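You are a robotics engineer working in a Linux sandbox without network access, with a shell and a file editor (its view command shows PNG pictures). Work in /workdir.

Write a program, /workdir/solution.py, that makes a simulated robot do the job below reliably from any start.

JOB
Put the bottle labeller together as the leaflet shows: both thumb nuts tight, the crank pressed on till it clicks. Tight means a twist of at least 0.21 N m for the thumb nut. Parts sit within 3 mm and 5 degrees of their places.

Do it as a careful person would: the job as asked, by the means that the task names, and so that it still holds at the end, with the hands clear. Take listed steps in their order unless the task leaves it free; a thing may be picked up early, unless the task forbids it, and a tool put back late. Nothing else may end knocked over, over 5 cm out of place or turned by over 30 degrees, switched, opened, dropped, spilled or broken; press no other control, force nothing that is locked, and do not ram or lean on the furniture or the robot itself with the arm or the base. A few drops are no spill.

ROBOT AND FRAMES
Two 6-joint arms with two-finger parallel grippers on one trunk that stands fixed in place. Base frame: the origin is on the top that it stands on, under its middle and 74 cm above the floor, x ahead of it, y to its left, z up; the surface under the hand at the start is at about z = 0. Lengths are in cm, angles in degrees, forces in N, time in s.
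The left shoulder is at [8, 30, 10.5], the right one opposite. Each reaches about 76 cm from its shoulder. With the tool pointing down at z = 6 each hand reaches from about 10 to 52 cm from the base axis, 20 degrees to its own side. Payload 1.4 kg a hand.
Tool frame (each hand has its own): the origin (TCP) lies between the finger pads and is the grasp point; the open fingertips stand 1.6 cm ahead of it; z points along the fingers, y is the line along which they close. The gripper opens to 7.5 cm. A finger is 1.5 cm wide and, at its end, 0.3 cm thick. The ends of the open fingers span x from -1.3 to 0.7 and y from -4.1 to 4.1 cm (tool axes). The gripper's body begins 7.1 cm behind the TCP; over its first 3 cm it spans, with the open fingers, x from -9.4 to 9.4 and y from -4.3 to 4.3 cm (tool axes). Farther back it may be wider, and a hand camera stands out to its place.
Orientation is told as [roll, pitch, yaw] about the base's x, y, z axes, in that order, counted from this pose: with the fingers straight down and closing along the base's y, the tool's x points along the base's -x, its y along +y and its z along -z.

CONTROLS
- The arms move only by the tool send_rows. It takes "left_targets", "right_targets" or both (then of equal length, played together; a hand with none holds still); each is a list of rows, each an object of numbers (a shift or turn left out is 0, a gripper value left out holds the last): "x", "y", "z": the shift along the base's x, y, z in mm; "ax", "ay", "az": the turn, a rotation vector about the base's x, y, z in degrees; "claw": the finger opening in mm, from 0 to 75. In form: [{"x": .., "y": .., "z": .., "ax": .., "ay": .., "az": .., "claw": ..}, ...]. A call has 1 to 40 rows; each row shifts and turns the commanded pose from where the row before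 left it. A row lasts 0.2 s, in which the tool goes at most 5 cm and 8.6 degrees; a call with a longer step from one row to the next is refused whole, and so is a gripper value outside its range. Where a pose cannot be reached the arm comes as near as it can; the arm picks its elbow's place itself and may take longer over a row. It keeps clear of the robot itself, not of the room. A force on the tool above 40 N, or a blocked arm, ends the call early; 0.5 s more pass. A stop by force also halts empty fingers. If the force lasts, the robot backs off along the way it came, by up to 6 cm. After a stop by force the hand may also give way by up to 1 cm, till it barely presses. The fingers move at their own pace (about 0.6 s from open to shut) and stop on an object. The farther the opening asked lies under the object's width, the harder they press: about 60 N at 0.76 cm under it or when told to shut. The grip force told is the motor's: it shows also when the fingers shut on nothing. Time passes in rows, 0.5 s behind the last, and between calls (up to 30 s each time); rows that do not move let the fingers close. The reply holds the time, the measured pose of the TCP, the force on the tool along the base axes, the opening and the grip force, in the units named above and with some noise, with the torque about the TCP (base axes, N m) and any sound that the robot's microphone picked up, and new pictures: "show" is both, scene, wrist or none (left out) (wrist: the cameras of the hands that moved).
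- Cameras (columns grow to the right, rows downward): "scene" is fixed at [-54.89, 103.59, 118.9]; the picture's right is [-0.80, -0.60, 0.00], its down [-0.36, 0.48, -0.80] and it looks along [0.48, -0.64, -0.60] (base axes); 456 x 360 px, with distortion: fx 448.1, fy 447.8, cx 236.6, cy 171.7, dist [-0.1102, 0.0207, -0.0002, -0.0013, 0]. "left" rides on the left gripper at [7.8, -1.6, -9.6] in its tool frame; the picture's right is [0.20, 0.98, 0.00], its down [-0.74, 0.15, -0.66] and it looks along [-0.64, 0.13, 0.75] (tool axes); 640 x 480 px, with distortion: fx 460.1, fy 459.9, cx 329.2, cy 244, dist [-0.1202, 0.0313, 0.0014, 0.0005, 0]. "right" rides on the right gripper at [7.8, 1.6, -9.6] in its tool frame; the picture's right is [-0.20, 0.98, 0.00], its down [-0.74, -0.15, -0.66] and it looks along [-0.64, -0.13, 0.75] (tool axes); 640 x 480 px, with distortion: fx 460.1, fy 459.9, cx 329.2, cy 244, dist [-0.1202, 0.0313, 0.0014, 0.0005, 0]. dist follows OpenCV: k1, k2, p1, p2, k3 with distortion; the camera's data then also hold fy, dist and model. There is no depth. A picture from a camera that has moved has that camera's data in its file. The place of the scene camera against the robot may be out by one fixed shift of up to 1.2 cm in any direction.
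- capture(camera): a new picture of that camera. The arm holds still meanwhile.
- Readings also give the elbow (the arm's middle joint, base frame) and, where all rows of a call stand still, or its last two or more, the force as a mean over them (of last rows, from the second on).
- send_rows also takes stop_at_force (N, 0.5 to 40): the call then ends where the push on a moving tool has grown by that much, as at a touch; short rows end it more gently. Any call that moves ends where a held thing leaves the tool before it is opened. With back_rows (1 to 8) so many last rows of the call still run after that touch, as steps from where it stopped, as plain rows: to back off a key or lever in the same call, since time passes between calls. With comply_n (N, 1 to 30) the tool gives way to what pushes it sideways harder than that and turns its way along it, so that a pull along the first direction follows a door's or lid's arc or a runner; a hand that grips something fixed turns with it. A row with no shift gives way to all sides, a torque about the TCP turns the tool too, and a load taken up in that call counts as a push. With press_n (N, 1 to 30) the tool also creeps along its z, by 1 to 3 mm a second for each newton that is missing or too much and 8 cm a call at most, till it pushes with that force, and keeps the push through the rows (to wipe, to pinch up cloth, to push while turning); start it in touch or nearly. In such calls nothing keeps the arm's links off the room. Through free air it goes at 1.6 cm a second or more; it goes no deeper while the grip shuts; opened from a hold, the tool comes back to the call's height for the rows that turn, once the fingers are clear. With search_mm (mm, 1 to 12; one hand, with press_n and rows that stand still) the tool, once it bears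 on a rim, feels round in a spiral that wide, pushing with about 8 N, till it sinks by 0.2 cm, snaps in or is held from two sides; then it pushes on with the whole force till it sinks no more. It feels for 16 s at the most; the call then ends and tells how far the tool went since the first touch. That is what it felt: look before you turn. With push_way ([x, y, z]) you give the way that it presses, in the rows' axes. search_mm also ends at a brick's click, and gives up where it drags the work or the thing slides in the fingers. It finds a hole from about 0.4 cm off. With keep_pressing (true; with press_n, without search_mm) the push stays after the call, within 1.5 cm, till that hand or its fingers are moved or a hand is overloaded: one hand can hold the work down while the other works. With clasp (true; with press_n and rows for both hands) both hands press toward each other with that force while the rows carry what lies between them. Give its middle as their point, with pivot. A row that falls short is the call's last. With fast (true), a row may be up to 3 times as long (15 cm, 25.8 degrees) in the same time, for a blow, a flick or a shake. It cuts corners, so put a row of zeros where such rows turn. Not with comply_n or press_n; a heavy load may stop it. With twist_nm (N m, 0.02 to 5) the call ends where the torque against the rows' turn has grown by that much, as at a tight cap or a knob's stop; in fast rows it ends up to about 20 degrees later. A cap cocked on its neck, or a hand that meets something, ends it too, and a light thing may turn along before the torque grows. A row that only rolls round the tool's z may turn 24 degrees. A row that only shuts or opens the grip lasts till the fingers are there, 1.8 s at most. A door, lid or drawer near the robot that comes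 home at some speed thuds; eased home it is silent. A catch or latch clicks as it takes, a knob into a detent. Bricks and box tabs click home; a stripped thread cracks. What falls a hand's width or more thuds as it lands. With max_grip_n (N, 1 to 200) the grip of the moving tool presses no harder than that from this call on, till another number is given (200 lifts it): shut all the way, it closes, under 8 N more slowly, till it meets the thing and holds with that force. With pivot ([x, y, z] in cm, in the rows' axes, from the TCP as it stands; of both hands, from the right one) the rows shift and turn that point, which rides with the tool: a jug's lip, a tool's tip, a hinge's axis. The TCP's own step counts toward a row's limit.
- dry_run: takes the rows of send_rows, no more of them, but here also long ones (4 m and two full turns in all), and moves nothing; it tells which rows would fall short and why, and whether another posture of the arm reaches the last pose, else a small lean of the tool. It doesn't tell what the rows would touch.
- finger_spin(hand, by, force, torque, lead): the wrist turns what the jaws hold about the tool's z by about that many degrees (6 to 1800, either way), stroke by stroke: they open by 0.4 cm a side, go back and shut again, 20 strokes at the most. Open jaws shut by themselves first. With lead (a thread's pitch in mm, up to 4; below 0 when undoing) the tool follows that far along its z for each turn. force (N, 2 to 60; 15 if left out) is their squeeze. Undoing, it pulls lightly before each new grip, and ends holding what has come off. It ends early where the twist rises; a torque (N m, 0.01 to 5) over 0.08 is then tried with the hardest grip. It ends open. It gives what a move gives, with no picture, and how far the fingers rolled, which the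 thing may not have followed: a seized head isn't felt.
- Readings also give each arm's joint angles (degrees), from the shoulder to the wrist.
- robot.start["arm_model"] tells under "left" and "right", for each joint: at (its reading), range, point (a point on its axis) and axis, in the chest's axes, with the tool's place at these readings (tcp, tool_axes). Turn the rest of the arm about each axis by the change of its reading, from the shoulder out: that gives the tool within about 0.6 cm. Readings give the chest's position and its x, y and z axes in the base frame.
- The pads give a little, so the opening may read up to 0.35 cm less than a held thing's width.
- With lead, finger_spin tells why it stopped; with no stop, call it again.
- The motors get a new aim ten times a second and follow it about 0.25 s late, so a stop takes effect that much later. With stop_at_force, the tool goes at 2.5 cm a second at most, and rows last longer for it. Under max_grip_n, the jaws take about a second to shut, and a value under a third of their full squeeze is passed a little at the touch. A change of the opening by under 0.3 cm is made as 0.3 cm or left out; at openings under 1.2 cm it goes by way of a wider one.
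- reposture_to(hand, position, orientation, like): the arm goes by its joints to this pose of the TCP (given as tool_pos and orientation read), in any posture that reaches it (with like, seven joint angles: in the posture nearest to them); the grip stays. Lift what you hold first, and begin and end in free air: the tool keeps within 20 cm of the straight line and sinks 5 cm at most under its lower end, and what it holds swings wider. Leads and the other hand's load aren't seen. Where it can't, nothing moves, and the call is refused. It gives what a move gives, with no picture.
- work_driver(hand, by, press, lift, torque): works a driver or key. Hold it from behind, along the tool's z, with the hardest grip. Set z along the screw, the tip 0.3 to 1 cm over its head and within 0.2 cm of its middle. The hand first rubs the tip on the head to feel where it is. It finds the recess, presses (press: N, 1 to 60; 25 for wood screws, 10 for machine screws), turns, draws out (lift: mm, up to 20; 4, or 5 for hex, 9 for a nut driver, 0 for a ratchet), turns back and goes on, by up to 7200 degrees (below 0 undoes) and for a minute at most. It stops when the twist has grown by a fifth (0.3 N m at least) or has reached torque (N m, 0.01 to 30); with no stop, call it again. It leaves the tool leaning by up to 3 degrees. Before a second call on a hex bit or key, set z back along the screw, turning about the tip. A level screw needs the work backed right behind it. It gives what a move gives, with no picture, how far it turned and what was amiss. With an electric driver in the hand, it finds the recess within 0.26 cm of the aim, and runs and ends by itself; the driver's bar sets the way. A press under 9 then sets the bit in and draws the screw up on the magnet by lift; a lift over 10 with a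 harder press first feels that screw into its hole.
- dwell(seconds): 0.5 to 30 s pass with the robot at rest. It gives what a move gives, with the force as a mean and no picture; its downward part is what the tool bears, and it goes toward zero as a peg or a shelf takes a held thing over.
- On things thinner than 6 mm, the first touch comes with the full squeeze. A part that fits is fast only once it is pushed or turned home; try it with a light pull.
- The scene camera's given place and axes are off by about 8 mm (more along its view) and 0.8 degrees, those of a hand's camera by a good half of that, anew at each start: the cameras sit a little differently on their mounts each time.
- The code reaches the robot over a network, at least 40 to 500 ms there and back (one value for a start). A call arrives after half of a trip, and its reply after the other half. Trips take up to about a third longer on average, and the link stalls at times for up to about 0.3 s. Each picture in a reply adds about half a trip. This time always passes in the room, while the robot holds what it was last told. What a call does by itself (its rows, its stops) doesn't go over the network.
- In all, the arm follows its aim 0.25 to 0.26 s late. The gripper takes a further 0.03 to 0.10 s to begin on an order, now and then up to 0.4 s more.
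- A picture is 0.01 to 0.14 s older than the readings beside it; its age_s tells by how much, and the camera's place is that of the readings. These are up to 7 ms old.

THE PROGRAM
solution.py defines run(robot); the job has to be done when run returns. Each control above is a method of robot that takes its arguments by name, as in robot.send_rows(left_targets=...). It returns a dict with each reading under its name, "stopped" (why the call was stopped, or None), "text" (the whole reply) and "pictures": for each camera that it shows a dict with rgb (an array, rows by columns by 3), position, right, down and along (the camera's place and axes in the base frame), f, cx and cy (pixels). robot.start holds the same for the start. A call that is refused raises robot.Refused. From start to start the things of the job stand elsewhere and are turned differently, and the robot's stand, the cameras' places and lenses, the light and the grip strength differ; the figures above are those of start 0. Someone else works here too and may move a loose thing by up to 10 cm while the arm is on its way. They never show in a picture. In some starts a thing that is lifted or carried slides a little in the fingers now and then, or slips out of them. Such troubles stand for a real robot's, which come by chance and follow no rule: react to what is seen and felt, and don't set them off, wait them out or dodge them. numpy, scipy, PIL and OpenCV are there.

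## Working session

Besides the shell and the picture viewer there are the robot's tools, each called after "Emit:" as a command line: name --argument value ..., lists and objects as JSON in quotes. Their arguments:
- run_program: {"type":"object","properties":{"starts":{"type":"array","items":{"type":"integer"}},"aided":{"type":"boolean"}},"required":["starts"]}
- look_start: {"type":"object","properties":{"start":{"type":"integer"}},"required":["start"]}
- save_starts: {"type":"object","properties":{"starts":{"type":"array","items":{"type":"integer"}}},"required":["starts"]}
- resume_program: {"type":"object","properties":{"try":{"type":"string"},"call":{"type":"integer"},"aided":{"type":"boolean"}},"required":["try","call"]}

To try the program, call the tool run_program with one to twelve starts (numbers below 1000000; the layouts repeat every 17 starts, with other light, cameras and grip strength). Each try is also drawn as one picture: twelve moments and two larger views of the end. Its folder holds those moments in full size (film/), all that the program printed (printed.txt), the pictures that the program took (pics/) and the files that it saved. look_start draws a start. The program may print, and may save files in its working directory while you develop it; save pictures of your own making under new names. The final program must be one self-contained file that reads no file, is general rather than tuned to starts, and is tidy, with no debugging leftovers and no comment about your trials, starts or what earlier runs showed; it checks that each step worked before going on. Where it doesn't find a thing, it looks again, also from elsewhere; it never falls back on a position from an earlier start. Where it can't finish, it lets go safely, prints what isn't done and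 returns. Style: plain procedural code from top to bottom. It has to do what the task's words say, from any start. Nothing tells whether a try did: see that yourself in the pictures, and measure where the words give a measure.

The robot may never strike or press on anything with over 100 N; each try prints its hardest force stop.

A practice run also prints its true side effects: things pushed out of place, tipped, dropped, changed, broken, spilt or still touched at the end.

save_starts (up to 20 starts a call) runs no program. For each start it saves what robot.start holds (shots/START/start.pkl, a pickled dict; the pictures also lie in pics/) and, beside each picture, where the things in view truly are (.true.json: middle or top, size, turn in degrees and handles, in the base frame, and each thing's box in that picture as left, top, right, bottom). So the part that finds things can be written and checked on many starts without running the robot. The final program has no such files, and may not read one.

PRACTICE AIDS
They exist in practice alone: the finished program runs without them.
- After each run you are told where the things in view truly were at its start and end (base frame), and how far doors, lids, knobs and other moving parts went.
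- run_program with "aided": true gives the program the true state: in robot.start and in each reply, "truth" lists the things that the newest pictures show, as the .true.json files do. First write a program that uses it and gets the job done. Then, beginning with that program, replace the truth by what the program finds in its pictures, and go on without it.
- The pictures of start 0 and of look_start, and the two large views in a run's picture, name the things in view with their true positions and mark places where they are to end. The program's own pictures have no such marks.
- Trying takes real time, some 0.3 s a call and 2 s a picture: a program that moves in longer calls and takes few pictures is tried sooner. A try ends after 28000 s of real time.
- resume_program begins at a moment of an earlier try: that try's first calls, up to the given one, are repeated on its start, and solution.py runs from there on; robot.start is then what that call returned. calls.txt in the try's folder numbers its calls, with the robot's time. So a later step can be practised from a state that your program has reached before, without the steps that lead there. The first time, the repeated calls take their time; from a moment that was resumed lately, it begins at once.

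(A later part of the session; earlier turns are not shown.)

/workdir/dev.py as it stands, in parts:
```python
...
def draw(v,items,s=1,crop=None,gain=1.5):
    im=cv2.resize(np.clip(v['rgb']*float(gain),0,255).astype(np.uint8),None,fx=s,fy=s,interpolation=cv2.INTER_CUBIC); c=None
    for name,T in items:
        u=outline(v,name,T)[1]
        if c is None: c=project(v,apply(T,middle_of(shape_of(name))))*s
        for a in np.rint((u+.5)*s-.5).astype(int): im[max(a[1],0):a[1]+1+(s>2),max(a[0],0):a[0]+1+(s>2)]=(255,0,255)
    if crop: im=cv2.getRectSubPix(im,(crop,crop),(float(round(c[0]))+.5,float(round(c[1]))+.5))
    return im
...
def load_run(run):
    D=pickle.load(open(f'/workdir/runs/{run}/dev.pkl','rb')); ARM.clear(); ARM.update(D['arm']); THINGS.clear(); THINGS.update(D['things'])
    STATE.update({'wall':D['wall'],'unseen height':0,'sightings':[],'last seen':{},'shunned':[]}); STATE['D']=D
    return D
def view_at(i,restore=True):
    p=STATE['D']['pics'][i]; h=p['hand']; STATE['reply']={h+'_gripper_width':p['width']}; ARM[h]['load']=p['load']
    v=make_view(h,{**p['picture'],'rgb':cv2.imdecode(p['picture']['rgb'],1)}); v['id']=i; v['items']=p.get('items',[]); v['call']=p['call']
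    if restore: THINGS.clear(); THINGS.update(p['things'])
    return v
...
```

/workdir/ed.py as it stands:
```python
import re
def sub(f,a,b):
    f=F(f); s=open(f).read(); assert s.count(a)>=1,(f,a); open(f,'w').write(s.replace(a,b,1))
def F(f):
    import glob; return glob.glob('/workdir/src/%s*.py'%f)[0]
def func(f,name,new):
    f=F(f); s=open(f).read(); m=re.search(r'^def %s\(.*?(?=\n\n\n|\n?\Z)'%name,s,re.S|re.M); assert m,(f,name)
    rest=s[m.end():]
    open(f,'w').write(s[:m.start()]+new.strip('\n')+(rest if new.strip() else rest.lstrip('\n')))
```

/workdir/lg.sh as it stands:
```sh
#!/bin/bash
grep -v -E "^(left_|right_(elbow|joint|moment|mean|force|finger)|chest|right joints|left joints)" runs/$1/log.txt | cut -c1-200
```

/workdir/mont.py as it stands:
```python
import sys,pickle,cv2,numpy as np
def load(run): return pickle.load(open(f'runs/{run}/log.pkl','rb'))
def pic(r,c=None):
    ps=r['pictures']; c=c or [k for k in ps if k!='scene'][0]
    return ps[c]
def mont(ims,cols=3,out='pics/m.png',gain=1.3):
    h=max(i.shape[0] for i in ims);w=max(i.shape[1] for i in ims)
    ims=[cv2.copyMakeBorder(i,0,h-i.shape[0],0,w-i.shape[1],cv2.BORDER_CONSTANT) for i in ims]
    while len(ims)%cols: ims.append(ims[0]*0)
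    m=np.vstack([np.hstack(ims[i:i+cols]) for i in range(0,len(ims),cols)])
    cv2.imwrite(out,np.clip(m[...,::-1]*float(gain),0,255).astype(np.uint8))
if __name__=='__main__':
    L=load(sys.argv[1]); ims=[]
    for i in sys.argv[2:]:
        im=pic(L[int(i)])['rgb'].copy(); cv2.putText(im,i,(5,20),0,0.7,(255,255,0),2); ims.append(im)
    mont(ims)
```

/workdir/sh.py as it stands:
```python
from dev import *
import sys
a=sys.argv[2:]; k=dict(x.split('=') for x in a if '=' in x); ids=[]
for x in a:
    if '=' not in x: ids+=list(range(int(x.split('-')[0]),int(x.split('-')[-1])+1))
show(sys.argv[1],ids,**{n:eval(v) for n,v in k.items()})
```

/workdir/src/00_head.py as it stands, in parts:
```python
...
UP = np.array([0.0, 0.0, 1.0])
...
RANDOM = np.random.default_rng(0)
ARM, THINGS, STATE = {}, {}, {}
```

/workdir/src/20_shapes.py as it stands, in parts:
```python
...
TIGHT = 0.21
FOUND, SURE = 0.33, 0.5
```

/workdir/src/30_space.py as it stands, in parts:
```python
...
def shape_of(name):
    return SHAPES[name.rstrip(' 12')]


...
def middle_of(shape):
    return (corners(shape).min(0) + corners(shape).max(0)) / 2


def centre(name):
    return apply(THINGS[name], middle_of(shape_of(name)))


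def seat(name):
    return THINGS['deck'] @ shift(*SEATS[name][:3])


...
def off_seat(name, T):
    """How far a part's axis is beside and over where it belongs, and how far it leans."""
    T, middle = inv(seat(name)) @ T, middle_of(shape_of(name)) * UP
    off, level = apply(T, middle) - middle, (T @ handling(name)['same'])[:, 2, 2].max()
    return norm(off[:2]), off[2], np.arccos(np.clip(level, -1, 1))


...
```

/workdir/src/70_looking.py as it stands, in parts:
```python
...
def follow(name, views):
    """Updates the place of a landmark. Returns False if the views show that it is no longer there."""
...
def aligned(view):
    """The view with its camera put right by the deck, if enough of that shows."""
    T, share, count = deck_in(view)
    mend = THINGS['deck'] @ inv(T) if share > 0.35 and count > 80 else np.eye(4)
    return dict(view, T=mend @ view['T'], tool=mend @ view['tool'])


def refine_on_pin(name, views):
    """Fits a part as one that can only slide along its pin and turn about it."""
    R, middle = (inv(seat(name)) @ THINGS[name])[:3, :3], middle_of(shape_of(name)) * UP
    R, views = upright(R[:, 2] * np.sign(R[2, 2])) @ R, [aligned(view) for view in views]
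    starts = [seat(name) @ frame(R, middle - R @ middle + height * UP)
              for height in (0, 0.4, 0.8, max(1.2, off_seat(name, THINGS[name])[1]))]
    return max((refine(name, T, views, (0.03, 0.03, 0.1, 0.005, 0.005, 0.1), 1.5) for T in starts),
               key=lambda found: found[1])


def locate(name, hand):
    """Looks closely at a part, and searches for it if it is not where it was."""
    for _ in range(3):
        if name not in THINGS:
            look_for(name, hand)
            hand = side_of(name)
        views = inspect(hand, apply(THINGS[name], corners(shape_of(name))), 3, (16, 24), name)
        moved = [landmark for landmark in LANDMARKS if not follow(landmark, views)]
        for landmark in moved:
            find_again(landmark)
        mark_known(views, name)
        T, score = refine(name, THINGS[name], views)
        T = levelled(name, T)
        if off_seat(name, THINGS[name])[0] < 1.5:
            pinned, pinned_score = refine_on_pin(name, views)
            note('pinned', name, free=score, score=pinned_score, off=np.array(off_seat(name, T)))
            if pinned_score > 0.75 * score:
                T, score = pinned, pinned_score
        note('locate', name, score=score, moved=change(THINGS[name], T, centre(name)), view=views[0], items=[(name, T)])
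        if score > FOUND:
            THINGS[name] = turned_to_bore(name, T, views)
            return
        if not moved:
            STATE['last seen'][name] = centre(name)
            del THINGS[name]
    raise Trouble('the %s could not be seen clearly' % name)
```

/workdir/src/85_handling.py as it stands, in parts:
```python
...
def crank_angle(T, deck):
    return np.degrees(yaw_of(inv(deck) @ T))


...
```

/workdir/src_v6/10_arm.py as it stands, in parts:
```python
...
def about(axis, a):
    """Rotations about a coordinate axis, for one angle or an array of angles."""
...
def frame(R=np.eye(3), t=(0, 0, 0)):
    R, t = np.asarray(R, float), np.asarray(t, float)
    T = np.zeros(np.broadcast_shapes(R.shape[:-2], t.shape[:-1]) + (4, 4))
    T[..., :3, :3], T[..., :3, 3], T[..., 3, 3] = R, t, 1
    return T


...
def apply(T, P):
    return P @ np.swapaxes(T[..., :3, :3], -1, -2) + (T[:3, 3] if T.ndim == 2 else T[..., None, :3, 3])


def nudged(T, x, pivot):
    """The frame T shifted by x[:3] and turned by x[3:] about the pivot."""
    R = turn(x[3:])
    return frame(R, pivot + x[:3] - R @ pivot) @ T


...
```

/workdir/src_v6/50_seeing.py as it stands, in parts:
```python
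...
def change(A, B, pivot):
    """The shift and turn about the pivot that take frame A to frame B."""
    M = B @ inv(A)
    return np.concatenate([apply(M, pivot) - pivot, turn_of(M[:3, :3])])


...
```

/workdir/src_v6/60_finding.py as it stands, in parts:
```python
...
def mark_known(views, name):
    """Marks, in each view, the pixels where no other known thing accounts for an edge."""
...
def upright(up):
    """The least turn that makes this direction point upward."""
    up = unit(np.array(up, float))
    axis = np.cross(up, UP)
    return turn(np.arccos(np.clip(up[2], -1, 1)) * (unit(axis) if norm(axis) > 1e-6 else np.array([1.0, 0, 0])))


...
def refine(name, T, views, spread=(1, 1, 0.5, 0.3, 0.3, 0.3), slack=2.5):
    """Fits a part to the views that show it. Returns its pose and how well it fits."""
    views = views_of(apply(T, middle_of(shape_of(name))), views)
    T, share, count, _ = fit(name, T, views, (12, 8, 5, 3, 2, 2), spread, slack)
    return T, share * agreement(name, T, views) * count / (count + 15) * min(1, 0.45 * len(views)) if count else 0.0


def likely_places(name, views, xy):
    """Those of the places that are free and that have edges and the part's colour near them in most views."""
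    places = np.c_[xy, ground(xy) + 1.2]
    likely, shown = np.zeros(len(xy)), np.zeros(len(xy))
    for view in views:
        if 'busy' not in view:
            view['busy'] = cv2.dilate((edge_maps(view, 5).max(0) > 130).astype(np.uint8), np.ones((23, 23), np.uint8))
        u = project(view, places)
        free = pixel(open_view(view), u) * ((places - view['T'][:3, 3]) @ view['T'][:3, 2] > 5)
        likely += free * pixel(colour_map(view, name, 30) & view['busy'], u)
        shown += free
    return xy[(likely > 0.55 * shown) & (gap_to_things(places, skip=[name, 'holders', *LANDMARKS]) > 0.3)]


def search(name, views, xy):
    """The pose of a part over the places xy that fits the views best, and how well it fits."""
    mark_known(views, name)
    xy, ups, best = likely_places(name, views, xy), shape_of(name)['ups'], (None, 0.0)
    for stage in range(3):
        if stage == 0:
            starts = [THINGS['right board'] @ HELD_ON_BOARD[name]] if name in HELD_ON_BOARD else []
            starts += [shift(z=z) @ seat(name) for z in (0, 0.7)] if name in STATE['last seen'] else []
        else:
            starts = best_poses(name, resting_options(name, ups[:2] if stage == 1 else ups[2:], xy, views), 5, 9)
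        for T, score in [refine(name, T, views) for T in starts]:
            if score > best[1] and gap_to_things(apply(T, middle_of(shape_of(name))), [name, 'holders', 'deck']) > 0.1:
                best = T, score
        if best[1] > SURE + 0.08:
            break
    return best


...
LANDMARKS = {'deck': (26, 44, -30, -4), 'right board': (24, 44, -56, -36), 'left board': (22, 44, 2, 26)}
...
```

View /workdir/pics/m1.png

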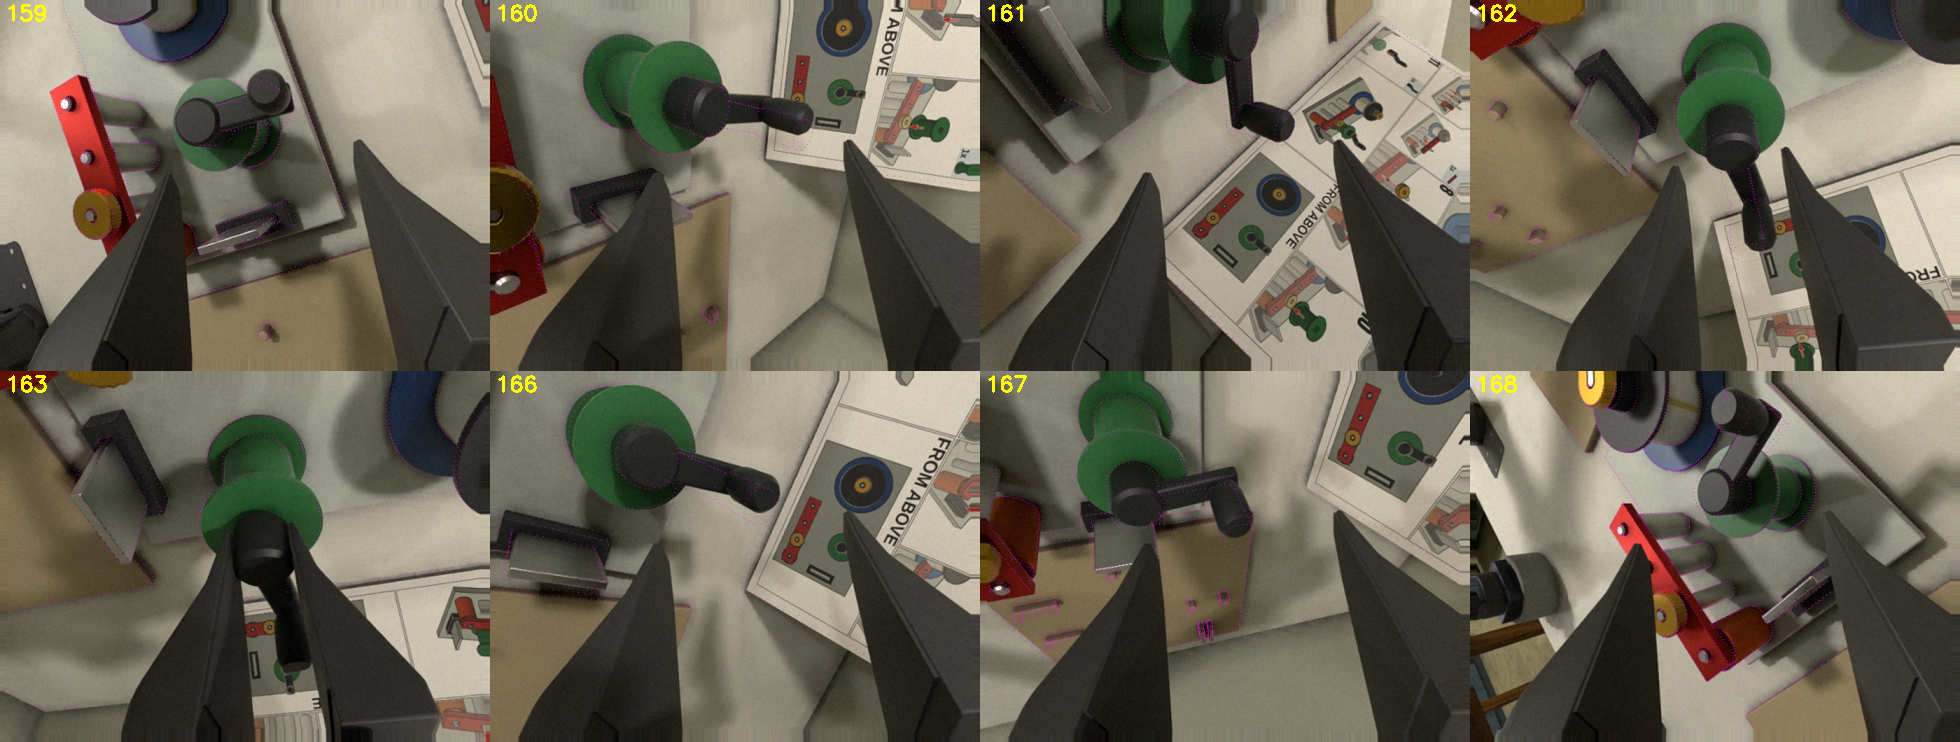

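```bash
cd /workdir && cat > t58.py <<'EOF'
from dev import *
import sys,re
TRUE={408:0,411:0,412:0,415:0,417:1,418:1,420:8,422:4,423:0,424:0}
def last_locates(run,name):
    return [int(re.search(r'pic(\d+)',l).group(1)) for l in open(f'runs/{run}/log.txt') if ' locate %s '%name in l]
for s in TRUE:
    run='019_start%d'%s; D=load_run(run); ids=last_locates(run,'crank')
    for i in ids[-2:]:
        views=[view_at(j) for j in (i,i+1,i+2)]; name='crank'
        if name not in THINGS or off_seat(name,THINGS[name])[0]>1.5: continue
        for l in LANDMARKS: follow(l,views)
        mark_known(views,name); base=THINGS[name]; out=[]
        for a in (0,-24,-16,-8,8,16,24):
            THINGS[name]=base@frame(about(2,np.radians(a))); T,sc=refine_on_pin(name,views); out.append('%5.1f/%.2f'%(crank_angle(T,THINGS['deck']),sc))
        print(s,i,'true',TRUE[s] if i==ids[-1] else '?','prior %.1f'%crank_angle(base,THINGS['deck']),' '.join(out))
EOF
python t58.py; ./lg.sh 019_start424 | awk '/ mount crank/{f=1} f' | grep -v -E " (lower|over|follow|deck) " | cut -c1-170 | tail -42
```

```text
408 198 true ? prior -0.7   0.4/0.41 -23.2/0.25 -15.3/0.27  -8.1/0.33   6.7/0.31  16.0/0.25  22.5/0.24
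408 205 true 0 prior 0.0   0.7/0.59 -24.2/0.28 -16.1/0.34  -7.0/0.39   5.5/0.38  15.3/0.31  23.6/0.26
411 145 true ? prior -15.0 -11.6/0.43 -38.3/0.27 -33.5/0.29 -23.0/0.32  -9.9/0.42   0.9/0.30  12.2/0.27
411 152 true 0 prior 0.4   0.6/0.58 -25.3/0.29 -16.6/0.32  -7.4/0.37   4.7/0.45  16.2/0.37  24.1/0.37
412 150 true ? prior -0.8   1.7/0.36 -23.7/0.21 -17.1/0.21  -7.5/0.24   6.9/0.33  15.3/0.28  23.9/0.24
412 157 true 0 prior -0.2   0.4/0.54 -23.6/0.26 -16.4/0.30  -6.8/0.35   6.0/0.35  16.2/0.30  25.0/0.30
415 178 true ? prior -0.4  -0.5/0.42 -24.4/0.28 -17.1/0.27  -6.3/0.29   5.6/0.36  15.5/0.27  23.2/0.24
415 185 true 0 prior 0.1   0.0/0.57 -22.1/0.33 -15.7/0.34  -5.9/0.39   6.3/0.39  15.2/0.31  23.9/0.26
417 150 true ? prior -14.9 -12.3/0.48 -37.6/0.25 -31.2/0.28 -22.9/0.28  -6.0/0.37   1.5/0.27  10.1/0.24
417 157 true 1 prior 1.0   1.2/0.57 -23.3/0.27 -15.3/0.31  -6.0/0.37   6.2/0.43  16.4/0.33  25.6/0.32
418 188 true ? prior -0.3   1.4/0.24 -24.2/0.18 -17.5/0.20  -8.2/0.22  10.0/0.37  12.9/0.33  24.4/0.20
418 195 true 1 prior 0.5   0.7/0.57 -22.8/0.27 -14.9/0.28  -4.4/0.35   6.2/0.36  16.6/0.28  23.1/0.26
420 159 true ? prior -14.8 -13.2/0.35 -38.7/0.23 -30.3/0.21 -22.3/0.25  -6.6/0.42   1.2/0.29   8.9/0.23
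420 166 true 8 prior -0.3   3.8/0.43 -23.4/0.26 -15.0/0.33  -7.0/0.34   7.7/0.58  16.3/0.39  25.0/0.35
422 165 true ? prior -0.7   1.9/0.44 -24.2/0.25 -16.0/0.27  -7.6/0.27   6.2/0.48  16.3/0.30  25.9/0.26
422 172 true 4 prior -0.3   0.3/0.49 -25.4/0.30 -17.3/0.36  -9.1/0.38   4.2/0.60  14.0/0.39  21.5/0.34
423 171 true ? prior -14.7 -12.8/0.48 -38.5/0.24 -31.2/0.28 -21.2/0.31  -8.1/0.33   1.7/0.27   9.4/0.30
423 178 true 0 prior 0.5   0.2/0.56 -22.3/0.25 -13.7/0.29  -3.3/0.36  10.6/0.29  19.1/0.28  26.2/0.24
424 185 true ? prior 0.2   5.4/0.60 -24.3/0.28 -14.9/0.31  -6.1/0.37   5.9/0.60  17.3/0.35  26.1/0.31
424 192 true 0 prior -0.1  -0.2/0.60 -25.3/0.28 -16.8/0.35  -6.6/0.39   4.9/0.43  16.1/0.33  23.6/0.33
1111   2458 press  miss=[-0.1 0.3 2.0 -0.2 0.6 0.2] sag=1.20 force=[0.20 0.70 8.60]
1112   2459 press  miss=[0.1 -0.2 2.2 -0.3 0.8 0.2] sag=1.53 force=[1.60 0.20 9.40]
1113   2460 press  miss=[0.1 -0.5 2.5 -0.3 0.9 0.2] sag=1.85 force=[0.80 -1.10 11.40]
1114   2462 press  miss=[-0.0 -0.1 3.0 -0.4 0.9 0.2] sag=2.15 force=[1.50 -0.20 12.10]
1115 ! {'heard': 'snap'}
1115   2463 press  miss=[-0.0 -0.2 4.2 -0.4 1.0 0.3] sag=2.38 force=[0.90 0.10 14.00]
1127   2493 pinned crank free=0.24 score=0.61 off=[0.39 -0.13 0.29]
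1127   2493 locate crank score=0.61 moved=[-3.8 1.4 7.0 1.2 -16.9 4.7] pic178
1127   2493 check crank beside=0.10 over=-0.05 lean=0.12
1127   2493 crank crank angle=4.87 options=[3.50 2.50 3.37 2.37 2.51 1.51 3.25 2.25 1.17 0.17 -5.38 -6.38 -5.69 -6.69 -5.33 -6.33 -6.00 -7.00 -5.30 -6.30]
1132   2506 approach crank score=0.60 moved=[0.2 1.2 0.2 -0.0 -0.2 0.1] pic181
1139   2516 closed crank width=2.29 off=[-0.15 -0.00 -0.12] force=53.40
1140   2517 turn  ran=True went=[0.5 -1.5 -0.2 -0.4 -0.0 -2.2] moment=[0.29 0.07 0.34] force=[-0.40 -1.10 0.80] width=2.29
1141   2517 load crank share=0.45 count=139 all=[0.45 0.29 0.36 0.42 0.31 0.27 0.40 0.37] moved=[-0.0 0.8 0.3 0.1 -0.4 0.0] pic182
1142   2518 turn  ran=True went=[0.1 -0.1 0.0 0.1 -0.0 -2.8] moment=[0.12 0.03 0.37] force=[-1.20 -1.80 0.70] width=2.29
1143   2518 load crank share=0.46 count=139 all=[0.46 0.33 0.35 0.33 0.34 0.36 0.46 0.45] moved=[0.4 0.0 0.2 -0.0 0.3 -0.1] pic183
1144   2518 load crank share=0.44 count=140 all=[0.44 0.30 0.33 0.31 0.31 0.35 0.44 0.45] moved=[0.1 0.1 -0.2 0.1 -0.1 -0.3] pic184
1153   2538 pinned crank free=0.62 score=0.60 off=[0.07 0.00 0.01]
1153   2538 locate crank score=0.60 moved=[-0.2 1.1 1.3 0.6 0.3 5.2] pic185
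1153   2538 check crank beside=0.12 over=0.06 lean=0.09
1153   2538 crank crank angle=5.44 options=[3.50 2.50 3.37 2.37 2.46 1.46 3.25 2.25 1.10 0.10 -5.45 -6.45 -5.76 -6.76 -5.41 -6.41 -6.07 -7.07 -5.39 -6.39]
1158   2548 approach crank score=0.64 moved=[-1.4 1.1 -1.3 -0.0 -0.3 0.1] pic188
1165   2557 closed crank width=2.29 off=[-0.03 -0.00 -0.01] force=53.80
1166 ! {'heard': 'pop'}
1166   2558 turn  ran=True went=[0.4 -0.0 -0.1 -0.7 -0.3 -4.7] moment=[0.01 0.05 0.04] force=[4.00 0.40 0.10] width=2.29
1167   2558 load crank share=0.62 count=140 all=[0.62 0.41 0.45 0.40 0.31 0.48 0.47 0.39] moved=[-0.3 0.9 0.6 0.0 0.4 -0.2] pic189
1168   2560 turn  ran=True went=[-0.0 -0.2 0.0 -0.0 -0.0 -0.9] moment=[-0.03 0.05 0.00] force=[2.60 0.70 0.20] width=2.29
1169   2560 load crank share=0.63 count=129 all=[0.63 0.42 0.45 0.42 0.49 0.51 0.47 0.43] moved=[0.2 0.2 -0.2 -0.0 0.2 0.1] pic190
1170   2560 load crank share=0.64 count=135 all=[0.64 0.41 0.47 0.43 0.49 0.53 0.49 0.42] moved=[0.3 0.1 -0.2 -0.0 0.2 0.1] pic191
1171   2563 press  miss=[-0.1 -0.5 0.1 0.0 0.1 0.1] sag=0.34 force=[0.80 0.10 1.50]
1172   2564 press  miss=[0.0 -0.8 0.3 0.0 0.2 0.1] sag=0.67 force=[1.90 -0.10 3.60]
1173   2566 press  miss=[-0.1 -0.8 0.6 -0.1 0.2 0.1] sag=0.99 force=[3.60 0.30 6.50]
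1174   2567 press  miss=[-0.5 -0.3 1.0 -0.1 0.2 0.2] sag=1.30 force=[1.70 -0.10 7.00]
1175   2568 press  miss=[-0.4 -0.4 1.3 -0.2 0.6 0.2] sag=1.62 force=[1.30 -0.70 9.80]
1176   2569 press  miss=[-0.4 0.0 1.4 -0.3 0.8 0.3] sag=1.96 force=[1.60 0.30 9.50]
1177   2571 press  miss=[-0.3 -0.5 1.6 -0.3 0.8 0.2] sag=2.29 force=[0.90 -0.20 10.70]
1178   2572 press  miss=[-0.2 -0.6 2.1 -0.4 0.7 0.2] sag=2.59 force=[0.80 -0.70 14.00]
1179 ! {'heard': 'snap'}
1179   2573 press  miss=[-0.4 -0.1 2.2 -0.6 1.0 0.3] sag=2.93 force=[2.00 0.20 14.50]
1191   2604 pinned crank free=0.62 score=0.60 off=[0.02 -0.07 0.01]
1191   2604 locate crank score=0.60 moved=[1.0 -1.0 1.5 -0.0 0.4 -0.1] pic192
1191   2604 check crank beside=0.01 over=-0.03 lean=0.22
```

```bash
cd /workdir && cat > /tmp/e1.py <<'EOF'
from ed import *
func('70','refine_on_pin','''
def refine_on_pin(name, T, views):
    """Fits a part, which is near the pose T, as one that can only slide along its pin and turn about it."""
    R, middle = (inv(seat(name)) @ T)[:3, :3], middle_of(shape_of(name)) * UP
    R, views = upright(R[:, 2] * np.sign(R[2, 2])) @ R, [aligned(view) for view in views]
    turns = about(2, np.radians(np.arange(-16, 17, 4) if name == 'crank' else [0]))
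    starts = [seat(name) @ frame(turned @ R, middle - R @ middle + height * UP)
              for height in (0, 0.4, 0.8, max(1.2, off_seat(name, T)[1])) for turned in turns]
    return max((refine(name, start, views, (0.03, 0.03, 0.1, 0.005, 0.005, 0.1), 1.5) for start in starts),
               key=lambda found: found[1])
''')
sub('70','refine_on_pin(name, views)\n            note','refine_on_pin(name, THINGS[name], views)\n            note')
EOF
python /tmp/e1.py; cat > t59.py <<'EOF'
from dev import *
import sys,re,time
TRUE={408:0,411:0,412:0,415:0,417:1,418:1,420:8,422:4,423:0,424:0}
for s in TRUE:
    run='019_start%d'%s; D=load_run(run); L=open(f'runs/{run}/log.txt').read().split('\n'); name='crank'
    k=[i for i,l in enumerate(L) if ' press ' in l and 'miss' in l and ' press  miss' in l][0]
    i=[int(re.search(r'pic(\d+)',l).group(1)) for l in L[:k] if ' load crank' in l][-1]
    v=view_at(i); mark_known([v],name); P=v['tool']@v['load']['pose']; t0=time.time(); T,sc=refine_on_pin(name,P,[v])
    j=[int(re.search(r'pic(\d+)',l).group(1)) for l in L[:k] if ' locate crank' in l][-1]
    print(s,i,'true',TRUE[s],'prior %.1f'%crank_angle(P,THINGS['deck']),'held fit %.1f %.2f over %.2f'%(crank_angle(T,THINGS['deck']),sc/.45,off_seat(name,T)[1]),'%.1f s'%(time.time()-t0),end=' | ')
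    views=[view_at(j+d) for d in range(3)]
    for l in LANDMARKS: follow(l,views)
    mark_known(views,name); T,sc=refine_on_pin(name,THINGS[name],views); F,fs=refine(name,T,views)
    print('locate %.1f %.2f over %.2f'%(crank_angle(T,THINGS['deck']),sc,off_seat(name,T)[1]),'free %.1f %.2f'%(crank_angle(F,THINGS['deck']),fs),np.array(off_seat(name,F))*[1,1,57.3])
EOF
python t59.py
```

```text
408 204 true 0 prior 0.0 held fit -16.5 0.31 over -0.02 0.8 s | locate 0.9 0.41 over 0.29 free 0.5 0.61 [0.17 0.22 5.55]
411 151 true 0 prior -0.0 held fit 12.7 0.24 over 0.37 0.8 s | locate -11.4 0.47 over 0.27 free -12.0 0.59 [0.2  0.25 5.72]
412 156 true 0 prior 0.2 held fit 18.1 0.34 over 0.33 0.7 s | locate 1.5 0.37 over 0.09 free 2.9 0.57 [0.21 0.24 5.33]
415 184 true 0 prior 0.1 held fit -17.2 0.26 over -0.04 0.8 s | locate -0.5 0.42 over 0.30 free 0.5 0.60 [0.17 0.31 5.08]
417 156 true 1 prior 0.8 held fit 17.6 0.43 over 0.38 0.7 s | locate -12.3 0.48 over 0.26 free -12.3 0.63 [0.19 0.17 5.55]
418 194 true 1 prior 0.7 held fit 1.3 0.41 over 0.36 0.8 s | locate 9.2 0.37 over 0.08 free 10.0 0.59 [0.22 0.22 5.89]
420 165 true 8 prior -0.5 held fit 10.1 0.46 over 0.46 0.7 s | locate -6.6 0.42 over 0.04 free -7.3 0.51 [0.18 0.21 4.98]
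422 171 true 4 prior 0.2 held fit 5.2 0.45 over 0.35 0.7 s | locate 5.6 0.48 over 0.33 free 5.9 0.58 [0.21 0.21 5.69]
423 177 true 0 prior -0.2 held fit 2.2 0.33 over 0.36 0.7 s | locate -12.8 0.48 over 0.33 free -12.5 0.54 [0.08 0.23 3.28]
424 177 true 0 prior 0.8 held fit 18.0 0.39 over 0.38 0.7 s | locate 8.0 0.41 over 0.06 free 8.5 0.63 [0.24 0.17 5.63]
```

```bash
cd /workdir && ./lg.sh 019_start418 | awk '$1>=470 && $1<=560' | grep -v -E " (follow) " | cut -c1-190; echo; ./lg.sh 019_start423 | awk '$1>=535 && $1<=615' | grep -v -E " (follow) " | cut -c1-190
```

```text
 472   1121 locate guide roller 2 score=0.63 moved=[-1.2 -0.5 0.1 -0.2 0.4 -0.8] pic85
 472   1121 check guide roller 2 beside=10.80 over=-1.81 lean=61.58
 472   1121 plan guide roller 2 hand=right final=True costs=[1.67 2.88 1.09] tilts=[15.76 52.00] at=[28.03 -29.11 2.33]
 477   1130 approach guide roller 2 score=0.61 moved=[1.9 0.4 -0.3 -0.1 0.0 -0.0] pic88
 484   1140 closed guide roller 2 width=2.07 off=[-0.08 0.00 -0.23] force=45.20
 489   1151 load guide roller 2 share=0.53 count=76 all=[0.47 0.48 0.44 0.31 0.25 0.39 0.53 0.50] moved=[4.0 -0.0 4.8 0.0 8.2 0.0] pic89
 489   1151 deck deck share=0.49 count=301 moved=[0.0 1.4 0.1 0.1 0.1 0.0] pic89
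 492   1154 load guide roller 2 share=0.46 count=76 all=[0.46 0.37 0.35 0.31 0.42 0.47 0.44 0.18] moved=[-0.1 -0.0 -0.1 0.0 -0.1 0.0] pic90
 492   1154 deck deck share=0.61 count=315 moved=[0.4 1.0 -0.5 0.0 0.3 -0.0] pic90
 492   1154 over  miss=[0.8 -0.6 -8.8 -1.6 0.1 0.1]
 493   1155 over  miss=[0.1 0.3 -7.2 -0.9 0.2 0.1]
 494   1156 over  miss=[-2.0 0.1 -5.6 -0.4 0.5 0.1]
 495   1157 over  miss=[-0.7 0.6 -4.3 0.1 0.3 -0.0]
 496   1158 over  miss=[-1.0 0.3 -4.1 0.1 0.5 -0.2]
 497   1160 over  miss=[-0.7 -0.6 -2.9 0.0 0.3 -0.1]
 499   1162 lower  height=6.52 sag=0.23 miss=[-1.0 -1.7 -65.2 -0.6 0.4 0.2] force=[0.30 0.50 2.00]
 500   1163 lower  height=6.50 sag=0.51 miss=[-1.0 -2.6 -65.0 -1.0 0.5 0.2] force=[0.50 -0.40 2.00]
 501   1164 lower  height=6.42 sag=0.72 miss=[-1.0 -4.7 -64.2 -1.7 0.8 0.2] force=[0.30 0.20 3.40]
 502   1165 trouble  text=the guide roller 2 slides down beside its place | None
 505   1174 load guide roller 2 share=0.52 count=76 all=[0.52 0.41 0.33 0.29 0.38 0.45 0.47 0.12] moved=[0.1 -0.0 0.3 -0.0 0.3 -0.0] pic91
 509   1179 lower  height=0.30 sag=-0.00 miss=[0.3 0.0 -3.0 -0.7 0.1 0.1] force=[-1.30 0.60 0.50]
 510   1180 lower  height=0.20 sag=0.20 miss=[0.2 -0.8 -2.0 -0.8 0.1 -0.1] force=[-0.10 -0.20 0.50]
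 511   1182 lower  height=0.18 sag=0.48 miss=[-1.0 -1.8 -1.8 -1.4 0.2 -0.1] force=[-0.30 -1.00 2.80]
 512   1183 lower  height=0.14 sag=0.73 miss=[-1.9 -3.5 -1.4 -2.2 0.5 0.0] force=[-0.30 -1.30 4.20]
 517   1191 mount guide roller 2 real=1173.05
 525   1213 locate guide roller 2 score=0.24 moved=[-0.5 -2.2 -0.7 -1.9 0.5 -0.0] pic92
 539   1248 search guide roller 2 score=0.51 at=[19.97 -15.46 0.06]
 545   1273 locate guide roller 2 score=0.57 moved=[-0.4 -0.3 0.9 0.5 0.0 -0.0] pic102
 545   1273 check guide roller 2 beside=9.82 over=-1.59 lean=0.00
 545   1273 plan guide roller 2 hand=right final=True costs=[0.22 0.49 0.31] tilts=[15.00 15.00] at=[19.93 -15.48 2.65]
 550   1286 approach guide roller 2 score=0.60 moved=[0.6 1.2 0.6 -0.1 -0.0 0.0] pic105
 557   1296 closed guide roller 2 width=2.06 off=[-0.12 0.00 -0.12] force=47.10

 535   1161 pinned guide roller 2 free=0.66 score=0.67 off=[0.09 0.06 0.00]
 535   1161 locate guide roller 2 score=0.67 moved=[0.7 -2.0 0.1 0.3 0.4 -0.0] pic87
 535   1161 check guide roller 2 beside=0.01 over=0.02 lean=0.02
 535   1161 mount press roller real=1160.25
 541   1184 locate press roller score=0.64 moved=[-1.7 0.4 3.3 0.8 -0.2 -0.0] pic90
 541   1184 check press roller beside=37.05 over=-2.39 lean=89.81
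 541   1184 plan press roller hand=right final=True costs=[2.55 2.17 2.29] tilts=[47.13 52.00] at=[42.53 -60.09 1.81]
 546   1194 approach press roller score=0.55 moved=[2.7 -0.7 -0.2 -0.0 0.0 0.0] pic93
 553   1203 closed press roller width=3.15 off=[0.17 -0.00 -0.00] force=52.50
 558   1216 load press roller share=0.41 count=140 all=[0.41 0.32 0.22 0.25 0.28 0.40 0.37 0.24] moved=[0.9 0.4 0.5 0.1 -0.5 0.2] pic94
 558   1216 deck deck share=0.62 count=407 moved=[0.9 -1.5 -0.7 0.1 0.4 -0.4] pic94
 561   1218 load press roller share=0.46 count=141 all=[0.46 0.30 0.42 0.24 0.27 0.44 0.36 0.40] moved=[-0.7 0.3 0.2 0.2 -1.1 0.2] pic95
 561   1218 deck deck share=0.63 count=411 moved=[0.9 -1.4 -0.7 0.1 0.4 -0.5] pic95
 561   1218 over  miss=[0.7 0.0 -8.3 1.1 -0.7 0.1]
 562   1220 over  miss=[1.0 0.4 -6.2 0.5 -0.4 0.1]
 563   1221 over  miss=[0.0 0.3 -4.7 0.4 -0.2 -0.0]
 564   1222 over  miss=[-0.2 0.1 -4.6 0.1 -0.1 0.1]
 565   1224 lower  height=6.73 sag=0.26 miss=[-0.6 -0.8 -67.3 -0.2 0.2 0.2] force=[-0.40 0.40 0.60]
 566   1225 lower  height=6.71 sag=0.52 miss=[-1.5 -1.6 -67.1 -0.9 0.3 0.5] force=[-0.80 -0.70 3.30]
 567   1226 lower  height=6.71 sag=0.80 miss=[-2.1 -2.3 -67.1 -1.3 0.7 0.5] force=[-0.30 0.70 3.90]
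 568   1230 wiggle  radius=0.25 went=[1.7 1.0 -0.1 1.2 -0.3 -0.7] force=[-0.60 1.50 1.80]
 569   1231 lower  height=6.69 sag=1.05 miss=[-3.7 -3.5 -66.9 -2.5 1.0 1.1] force=[-0.80 -0.70 2.50]
 570   1232 trouble  text=the press roller slides down beside its place | None
 573   1241 load press roller share=0.52 count=143 all=[0.52 0.40 0.39 0.27 0.25 0.45 0.39 0.36] moved=[-0.7 -0.1 -0.8 0.1 -1.3 0.1] pic96
 577   1246 lower  height=0.36 sag=0.30 miss=[-0.9 0.2 -3.6 0.0 -0.1 -0.1] force=[0.30 -3.40 5.20]
 578   1247 lower  height=0.42 sag=0.65 miss=[-2.3 0.6 -4.2 -0.5 -0.4 0.4] force=[-1.50 -4.00 11.90]
 583   1256 mount press roller real=1223.70
 591   1275 locate press roller score=0.08 moved=[0.4 -0.7 0.7 -0.4 -0.1 0.0] pic97
 605   1311 search press roller score=0.68 at=[19.41 -14.56 -0.22]
 611   1332 locate press roller score=0.65 moved=[-2.0 -1.2 2.7 -0.4 0.6 -0.0] pic107
 611   1332 check press roller beside=14.98 over=-1.55 lean=0.00
 611   1332 plan press roller hand=right final=True costs=[0.22 0.51 0.31] tilts=[15.00 15.00] at=[19.18 -14.70 2.54]
```

```bash
cd /workdir && python sh.py 019_start418 88 90 91 92 cols=4 s=2 crop=480 && cp pics/m.png pics/m1.png && python sh.py 019_start423 93 95 96 97 cols=4 s=2 crop=480 && python -c "
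import cv2,numpy as np
cv2.imwrite('pics/m.png',np.vstack([cv2.imread('pics/m1.png'),cv2.imread('pics/m.png')]))"
```

```text
(no output)
```

View /workdir/pics/m.png

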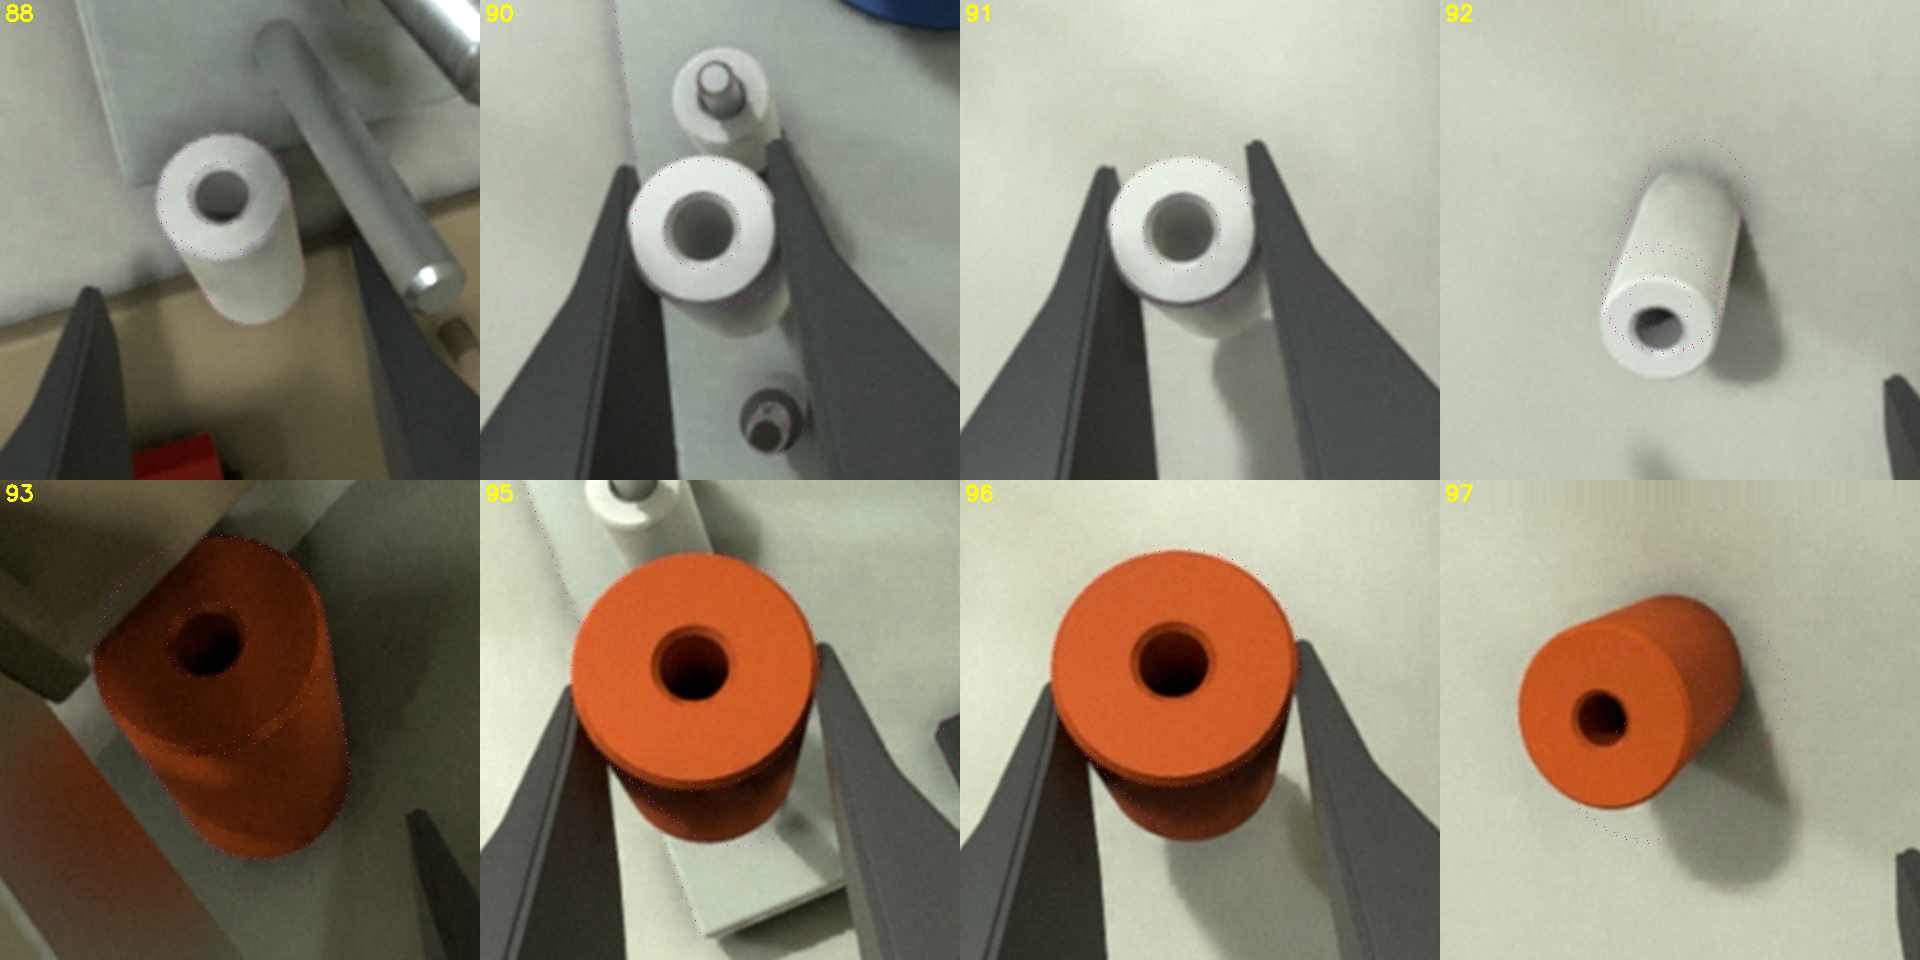

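```bash
cd /workdir && cat > t60.py <<'EOF'
from dev import *
import sys,re,time,glob
def shaken(name,T,views,n=24):
    best=refine(name,T,views)
    for _ in range(n):
        if best[1]>SURE+0.08: break
        base=best[0] if best[1]>FOUND else T
        x=RANDOM.normal(0,[0.5,0.5,0.1,0.05,0.05,0.15])
        best=max(best,refine(name,nudged(base,x,apply(base,middle_of(shape_of(name)))),views),key=lambda f:f[1])
    return best
for f in sorted(glob.glob('runs/019_*/log.txt')):
    run=f.split('/')[1]; D=None
    for l in open(f):
        m=re.search(r' locate (.*?) score=(\S+).*pic(\d+)',l)
        if m and float(m.group(2))<0.53:
            name,i=m.group(1),int(m.group(3)); D=load_run(run); STATE['last seen']={}
            views=[view_at(i+d) for d in range(3)]
            for L in LANDMARKS: follow(L,views)
            mark_known(views,name); T0,s0=refine(name,THINGS[name],views); t0=time.time(); T,s=shaken(name,THINGS[name],views)
            print(run[9:],i,name,m.group(2),'plain %.2f shaken %.2f'%(s0,s),(change(T0,T,centre(name))*[10,10,10,57,57,57]).round(0),'onpin' if off_seat(name,T)[0]<1.5 else '','%.1fs'%(time.time()-t0))
EOF
python t60.py
```

```text
408 27 crank 0.29 plain 0.30 shaken 0.32 [  1.  10.  -1.   3.  -5. -10.]  1.1s
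408 57 crank 0.52 plain 0.52 shaken 0.59 [-1.  1. -4. 10. -1. -2.]  0.7s
408 156 thumb nut 2 0.50 plain 0.53 shaken 0.53 [ 0.  0. -0.  0. -0.  0.] onpin 1.4s
408 177 crank 0.46 plain 0.47 shaken 0.50 [-1.  0. -1.  6.  1. -1.]  1.3s
408 182 crank 0.11 plain 0.11 shaken 0.15 [-2.  7.  1. -1. -3. 15.]  1.3s
411 116 peel plate 0.48 plain 0.49 shaken 0.58 [-2. -2.  3. -0.  1.  1.]  1.1s
411 139 crank 0.51 plain 0.48 shaken 0.60 [-1. -0. -1.  2. -4. -1.]  0.3s
412 144 crank 0.48 plain 0.43 shaken 0.58 [ 0.  0. -3. -5. -4. -0.]  0.4s
415 131 thumb nut 2 0.35 plain 0.36 shaken 0.63 [ -1.   1.  -2. -19.   0. -20.]  0.2s
415 153 winding spool 0.03 plain 0.04 shaken 0.07 [-16.  -2.   2.  -3.  -3. -23.]  1.7s
417 150 crank 0.48 plain 0.38 shaken 0.63 [ 1. -2. -0.  1.  2.  2.] onpin 0.2s
418 92 guide roller 2 0.24 plain 0.24 shaken 0.59 [ 0. -5.  0.  1.  1.  3.]  0.1s
418 129 thumb nut 2 0.45 plain 0.45 shaken 0.45 [-0.  0.  0. -0.  0. -0.]  1.0s
418 153 peel plate 0.36 plain 0.44 shaken 0.58 [-0. -1.  1.  7. -0.  0.] onpin 0.4s
418 178 crank 0.38 plain 0.38 shaken 0.38 [ 0.  0. -0. -0. -0.  0.]  1.2s
418 182 crank 0.37 plain 0.39 shaken 0.47 [  1.   3.  -2. -11.  -3.   0.]  1.3s
420 36 label reel 0.52 plain 0.52 shaken 0.52 [-0.  0.  0. -1. -0.  3.]  1.2s
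420 40 label reel 0.07 plain 0.09 shaken 0.11 [-10.   4.   1.   0.  -0.   7.]  1.3s
420 153 crank 0.48 plain 0.49 shaken 0.57 [ 0.  0. -2.  3. -3.  1.]  1.2s
420 159 crank 0.34 plain 0.36 shaken 0.56 [ 1.  2. -1. -1.  5.  6.] onpin 1.5s
420 166 crank 0.43 plain 0.49 shaken 0.57 [-1.  1. -1.  0. -0.  3.] onpin 1.5s
422 54 thumb nut 1 0.48 plain 0.50 shaken 0.68 [-1. -0.  1.  9.  8. 13.]  0.6s
422 59 thumb nut 1 0.21 plain 0.21 shaken 0.61 [-6.  4.  0.  2.  7. -5.]  0.3s
422 123 thumb nut 2 0.39 plain 0.39 shaken 0.60 [-1.  2.  1.  0.  0. 13.]  0.6s
422 159 crank 0.40 plain 0.41 shaken 0.41 [ 0. -0.  0. -0. -0. -0.]  1.3s
422 165 crank 0.44 plain 0.40 shaken 0.59 [ 1.  2. -1. -6.  6.  3.] onpin 0.4s
422 172 crank 0.49 plain 0.32 shaken 0.61 [ -3.   2.   5.  -2. -12.   3.] onpin 0.9s
423 97 press roller 0.08 plain 0.09 shaken 0.28 [-6.  2. -6.  1. -3. 22.]  1.3s
423 143 peel plate 0.37 plain 0.38 shaken 0.61 [ 2.  1.  0.  2.  5. -1.]  0.4s
423 147 peel plate 0.36 plain 0.37 shaken 0.59 [ 2. -1. -1.  1.  5. -0.]  0.8s
423 171 crank 0.46 plain 0.58 shaken 0.58 [ 0. -0.  0. -0. -0.  0.] onpin 0.1s
424 54 thumb nut 1 0.37 plain 0.38 shaken 0.57 [-2.  2.  2. -1. -6.  5.]  1.0s
424 148 peel plate 0.50 plain 0.46 shaken 0.55 [-0. -0. -3. -1.  1.  0.] onpin 1.1s
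424 171 crank 0.36 plain 0.42 shaken 0.60 [ 2.  1. -2. -5.  6.  2.] onpin 0.8s
```

```bash
cd /workdir && cat > /tmp/e1.py <<'EOF'
from ed import *
sub('60','''def likely_places(''','''def refine_about(name, T, views):
    """Fits a part from the pose T and, as long as it fits poorly, from poses round about."""
    best = refine(name, T, views)
    for _ in range(60):
        if best[1] < CLEAR:
            base = best[0] if best[1] > FOUND else T
            start = nudged(base, RANDOM.normal(0, [0.5, 0.5, 0.15, 0.1, 0.1, 0.2]) * RANDOM.uniform(0.2, 1.4),
                           apply(base, middle_of(shape_of(name))))
            best = max(best, refine(name, start, views), key=lambda found: found[1])
    return best


def likely_places(''')
sub('60',"best[1] > SURE + 0.08","best[1] > CLEAR")
sub('20',"FOUND, SURE = 0.33, 0.5","FOUND, SURE, CLEAR = 0.33, 0.5, 0.58")
sub('70',"T, score = refine(name, THINGS[name], views)","T, score = refine_about(name, THINGS[name], views)")
EOF
python /tmp/e1.py; cat > t61.py <<'EOF'
from dev import *
import sys
ims=[]
for s,i,name in ((418,178,'crank'),(418,182,'crank'),(422,159,'crank'),(418,129,'thumb nut 2'),(408,177,'crank'),(408,27,'crank')):
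    load_run('019_start%d'%s); views=[view_at(i+d) for d in range(3)]
    for L in LANDMARKS: follow(L,views)
    mark_known(views,name); T,sc=refine_about(name,THINGS[name],views); print(s,i,sc,T[2,:3],apply(T,middle_of(shape_of(name))))
    ims+=[draw(v,[(name,T)],2,320,1.6) for v in views]
mont(ims,6,gain=1)
EOF
python t61.py
```

```text
418 178 0.5933238320633084 [-0.11 -0.99  0.  ] [ 17.9  -14.5    1.07]
418 182 0.5464901155612739 [-0.09 -1.    0.  ] [ 17.81 -14.51   1.25]
422 159 0.565165659237733 [-0.1  -0.99  0.03] [18.97 -7.91  1.11]
418 129 0.5221770608153212 [ 0.74 -0.12  0.66] [25.64  0.6   1.32]
408 177 0.5792581418227077 [-0.27 -0.96 -0.08] [ 46.33 -58.02   1.61]
408 27 0.32960285718829946 [ 0.02 -1.   -0.05] [ 44.66 -59.51   1.63]
```

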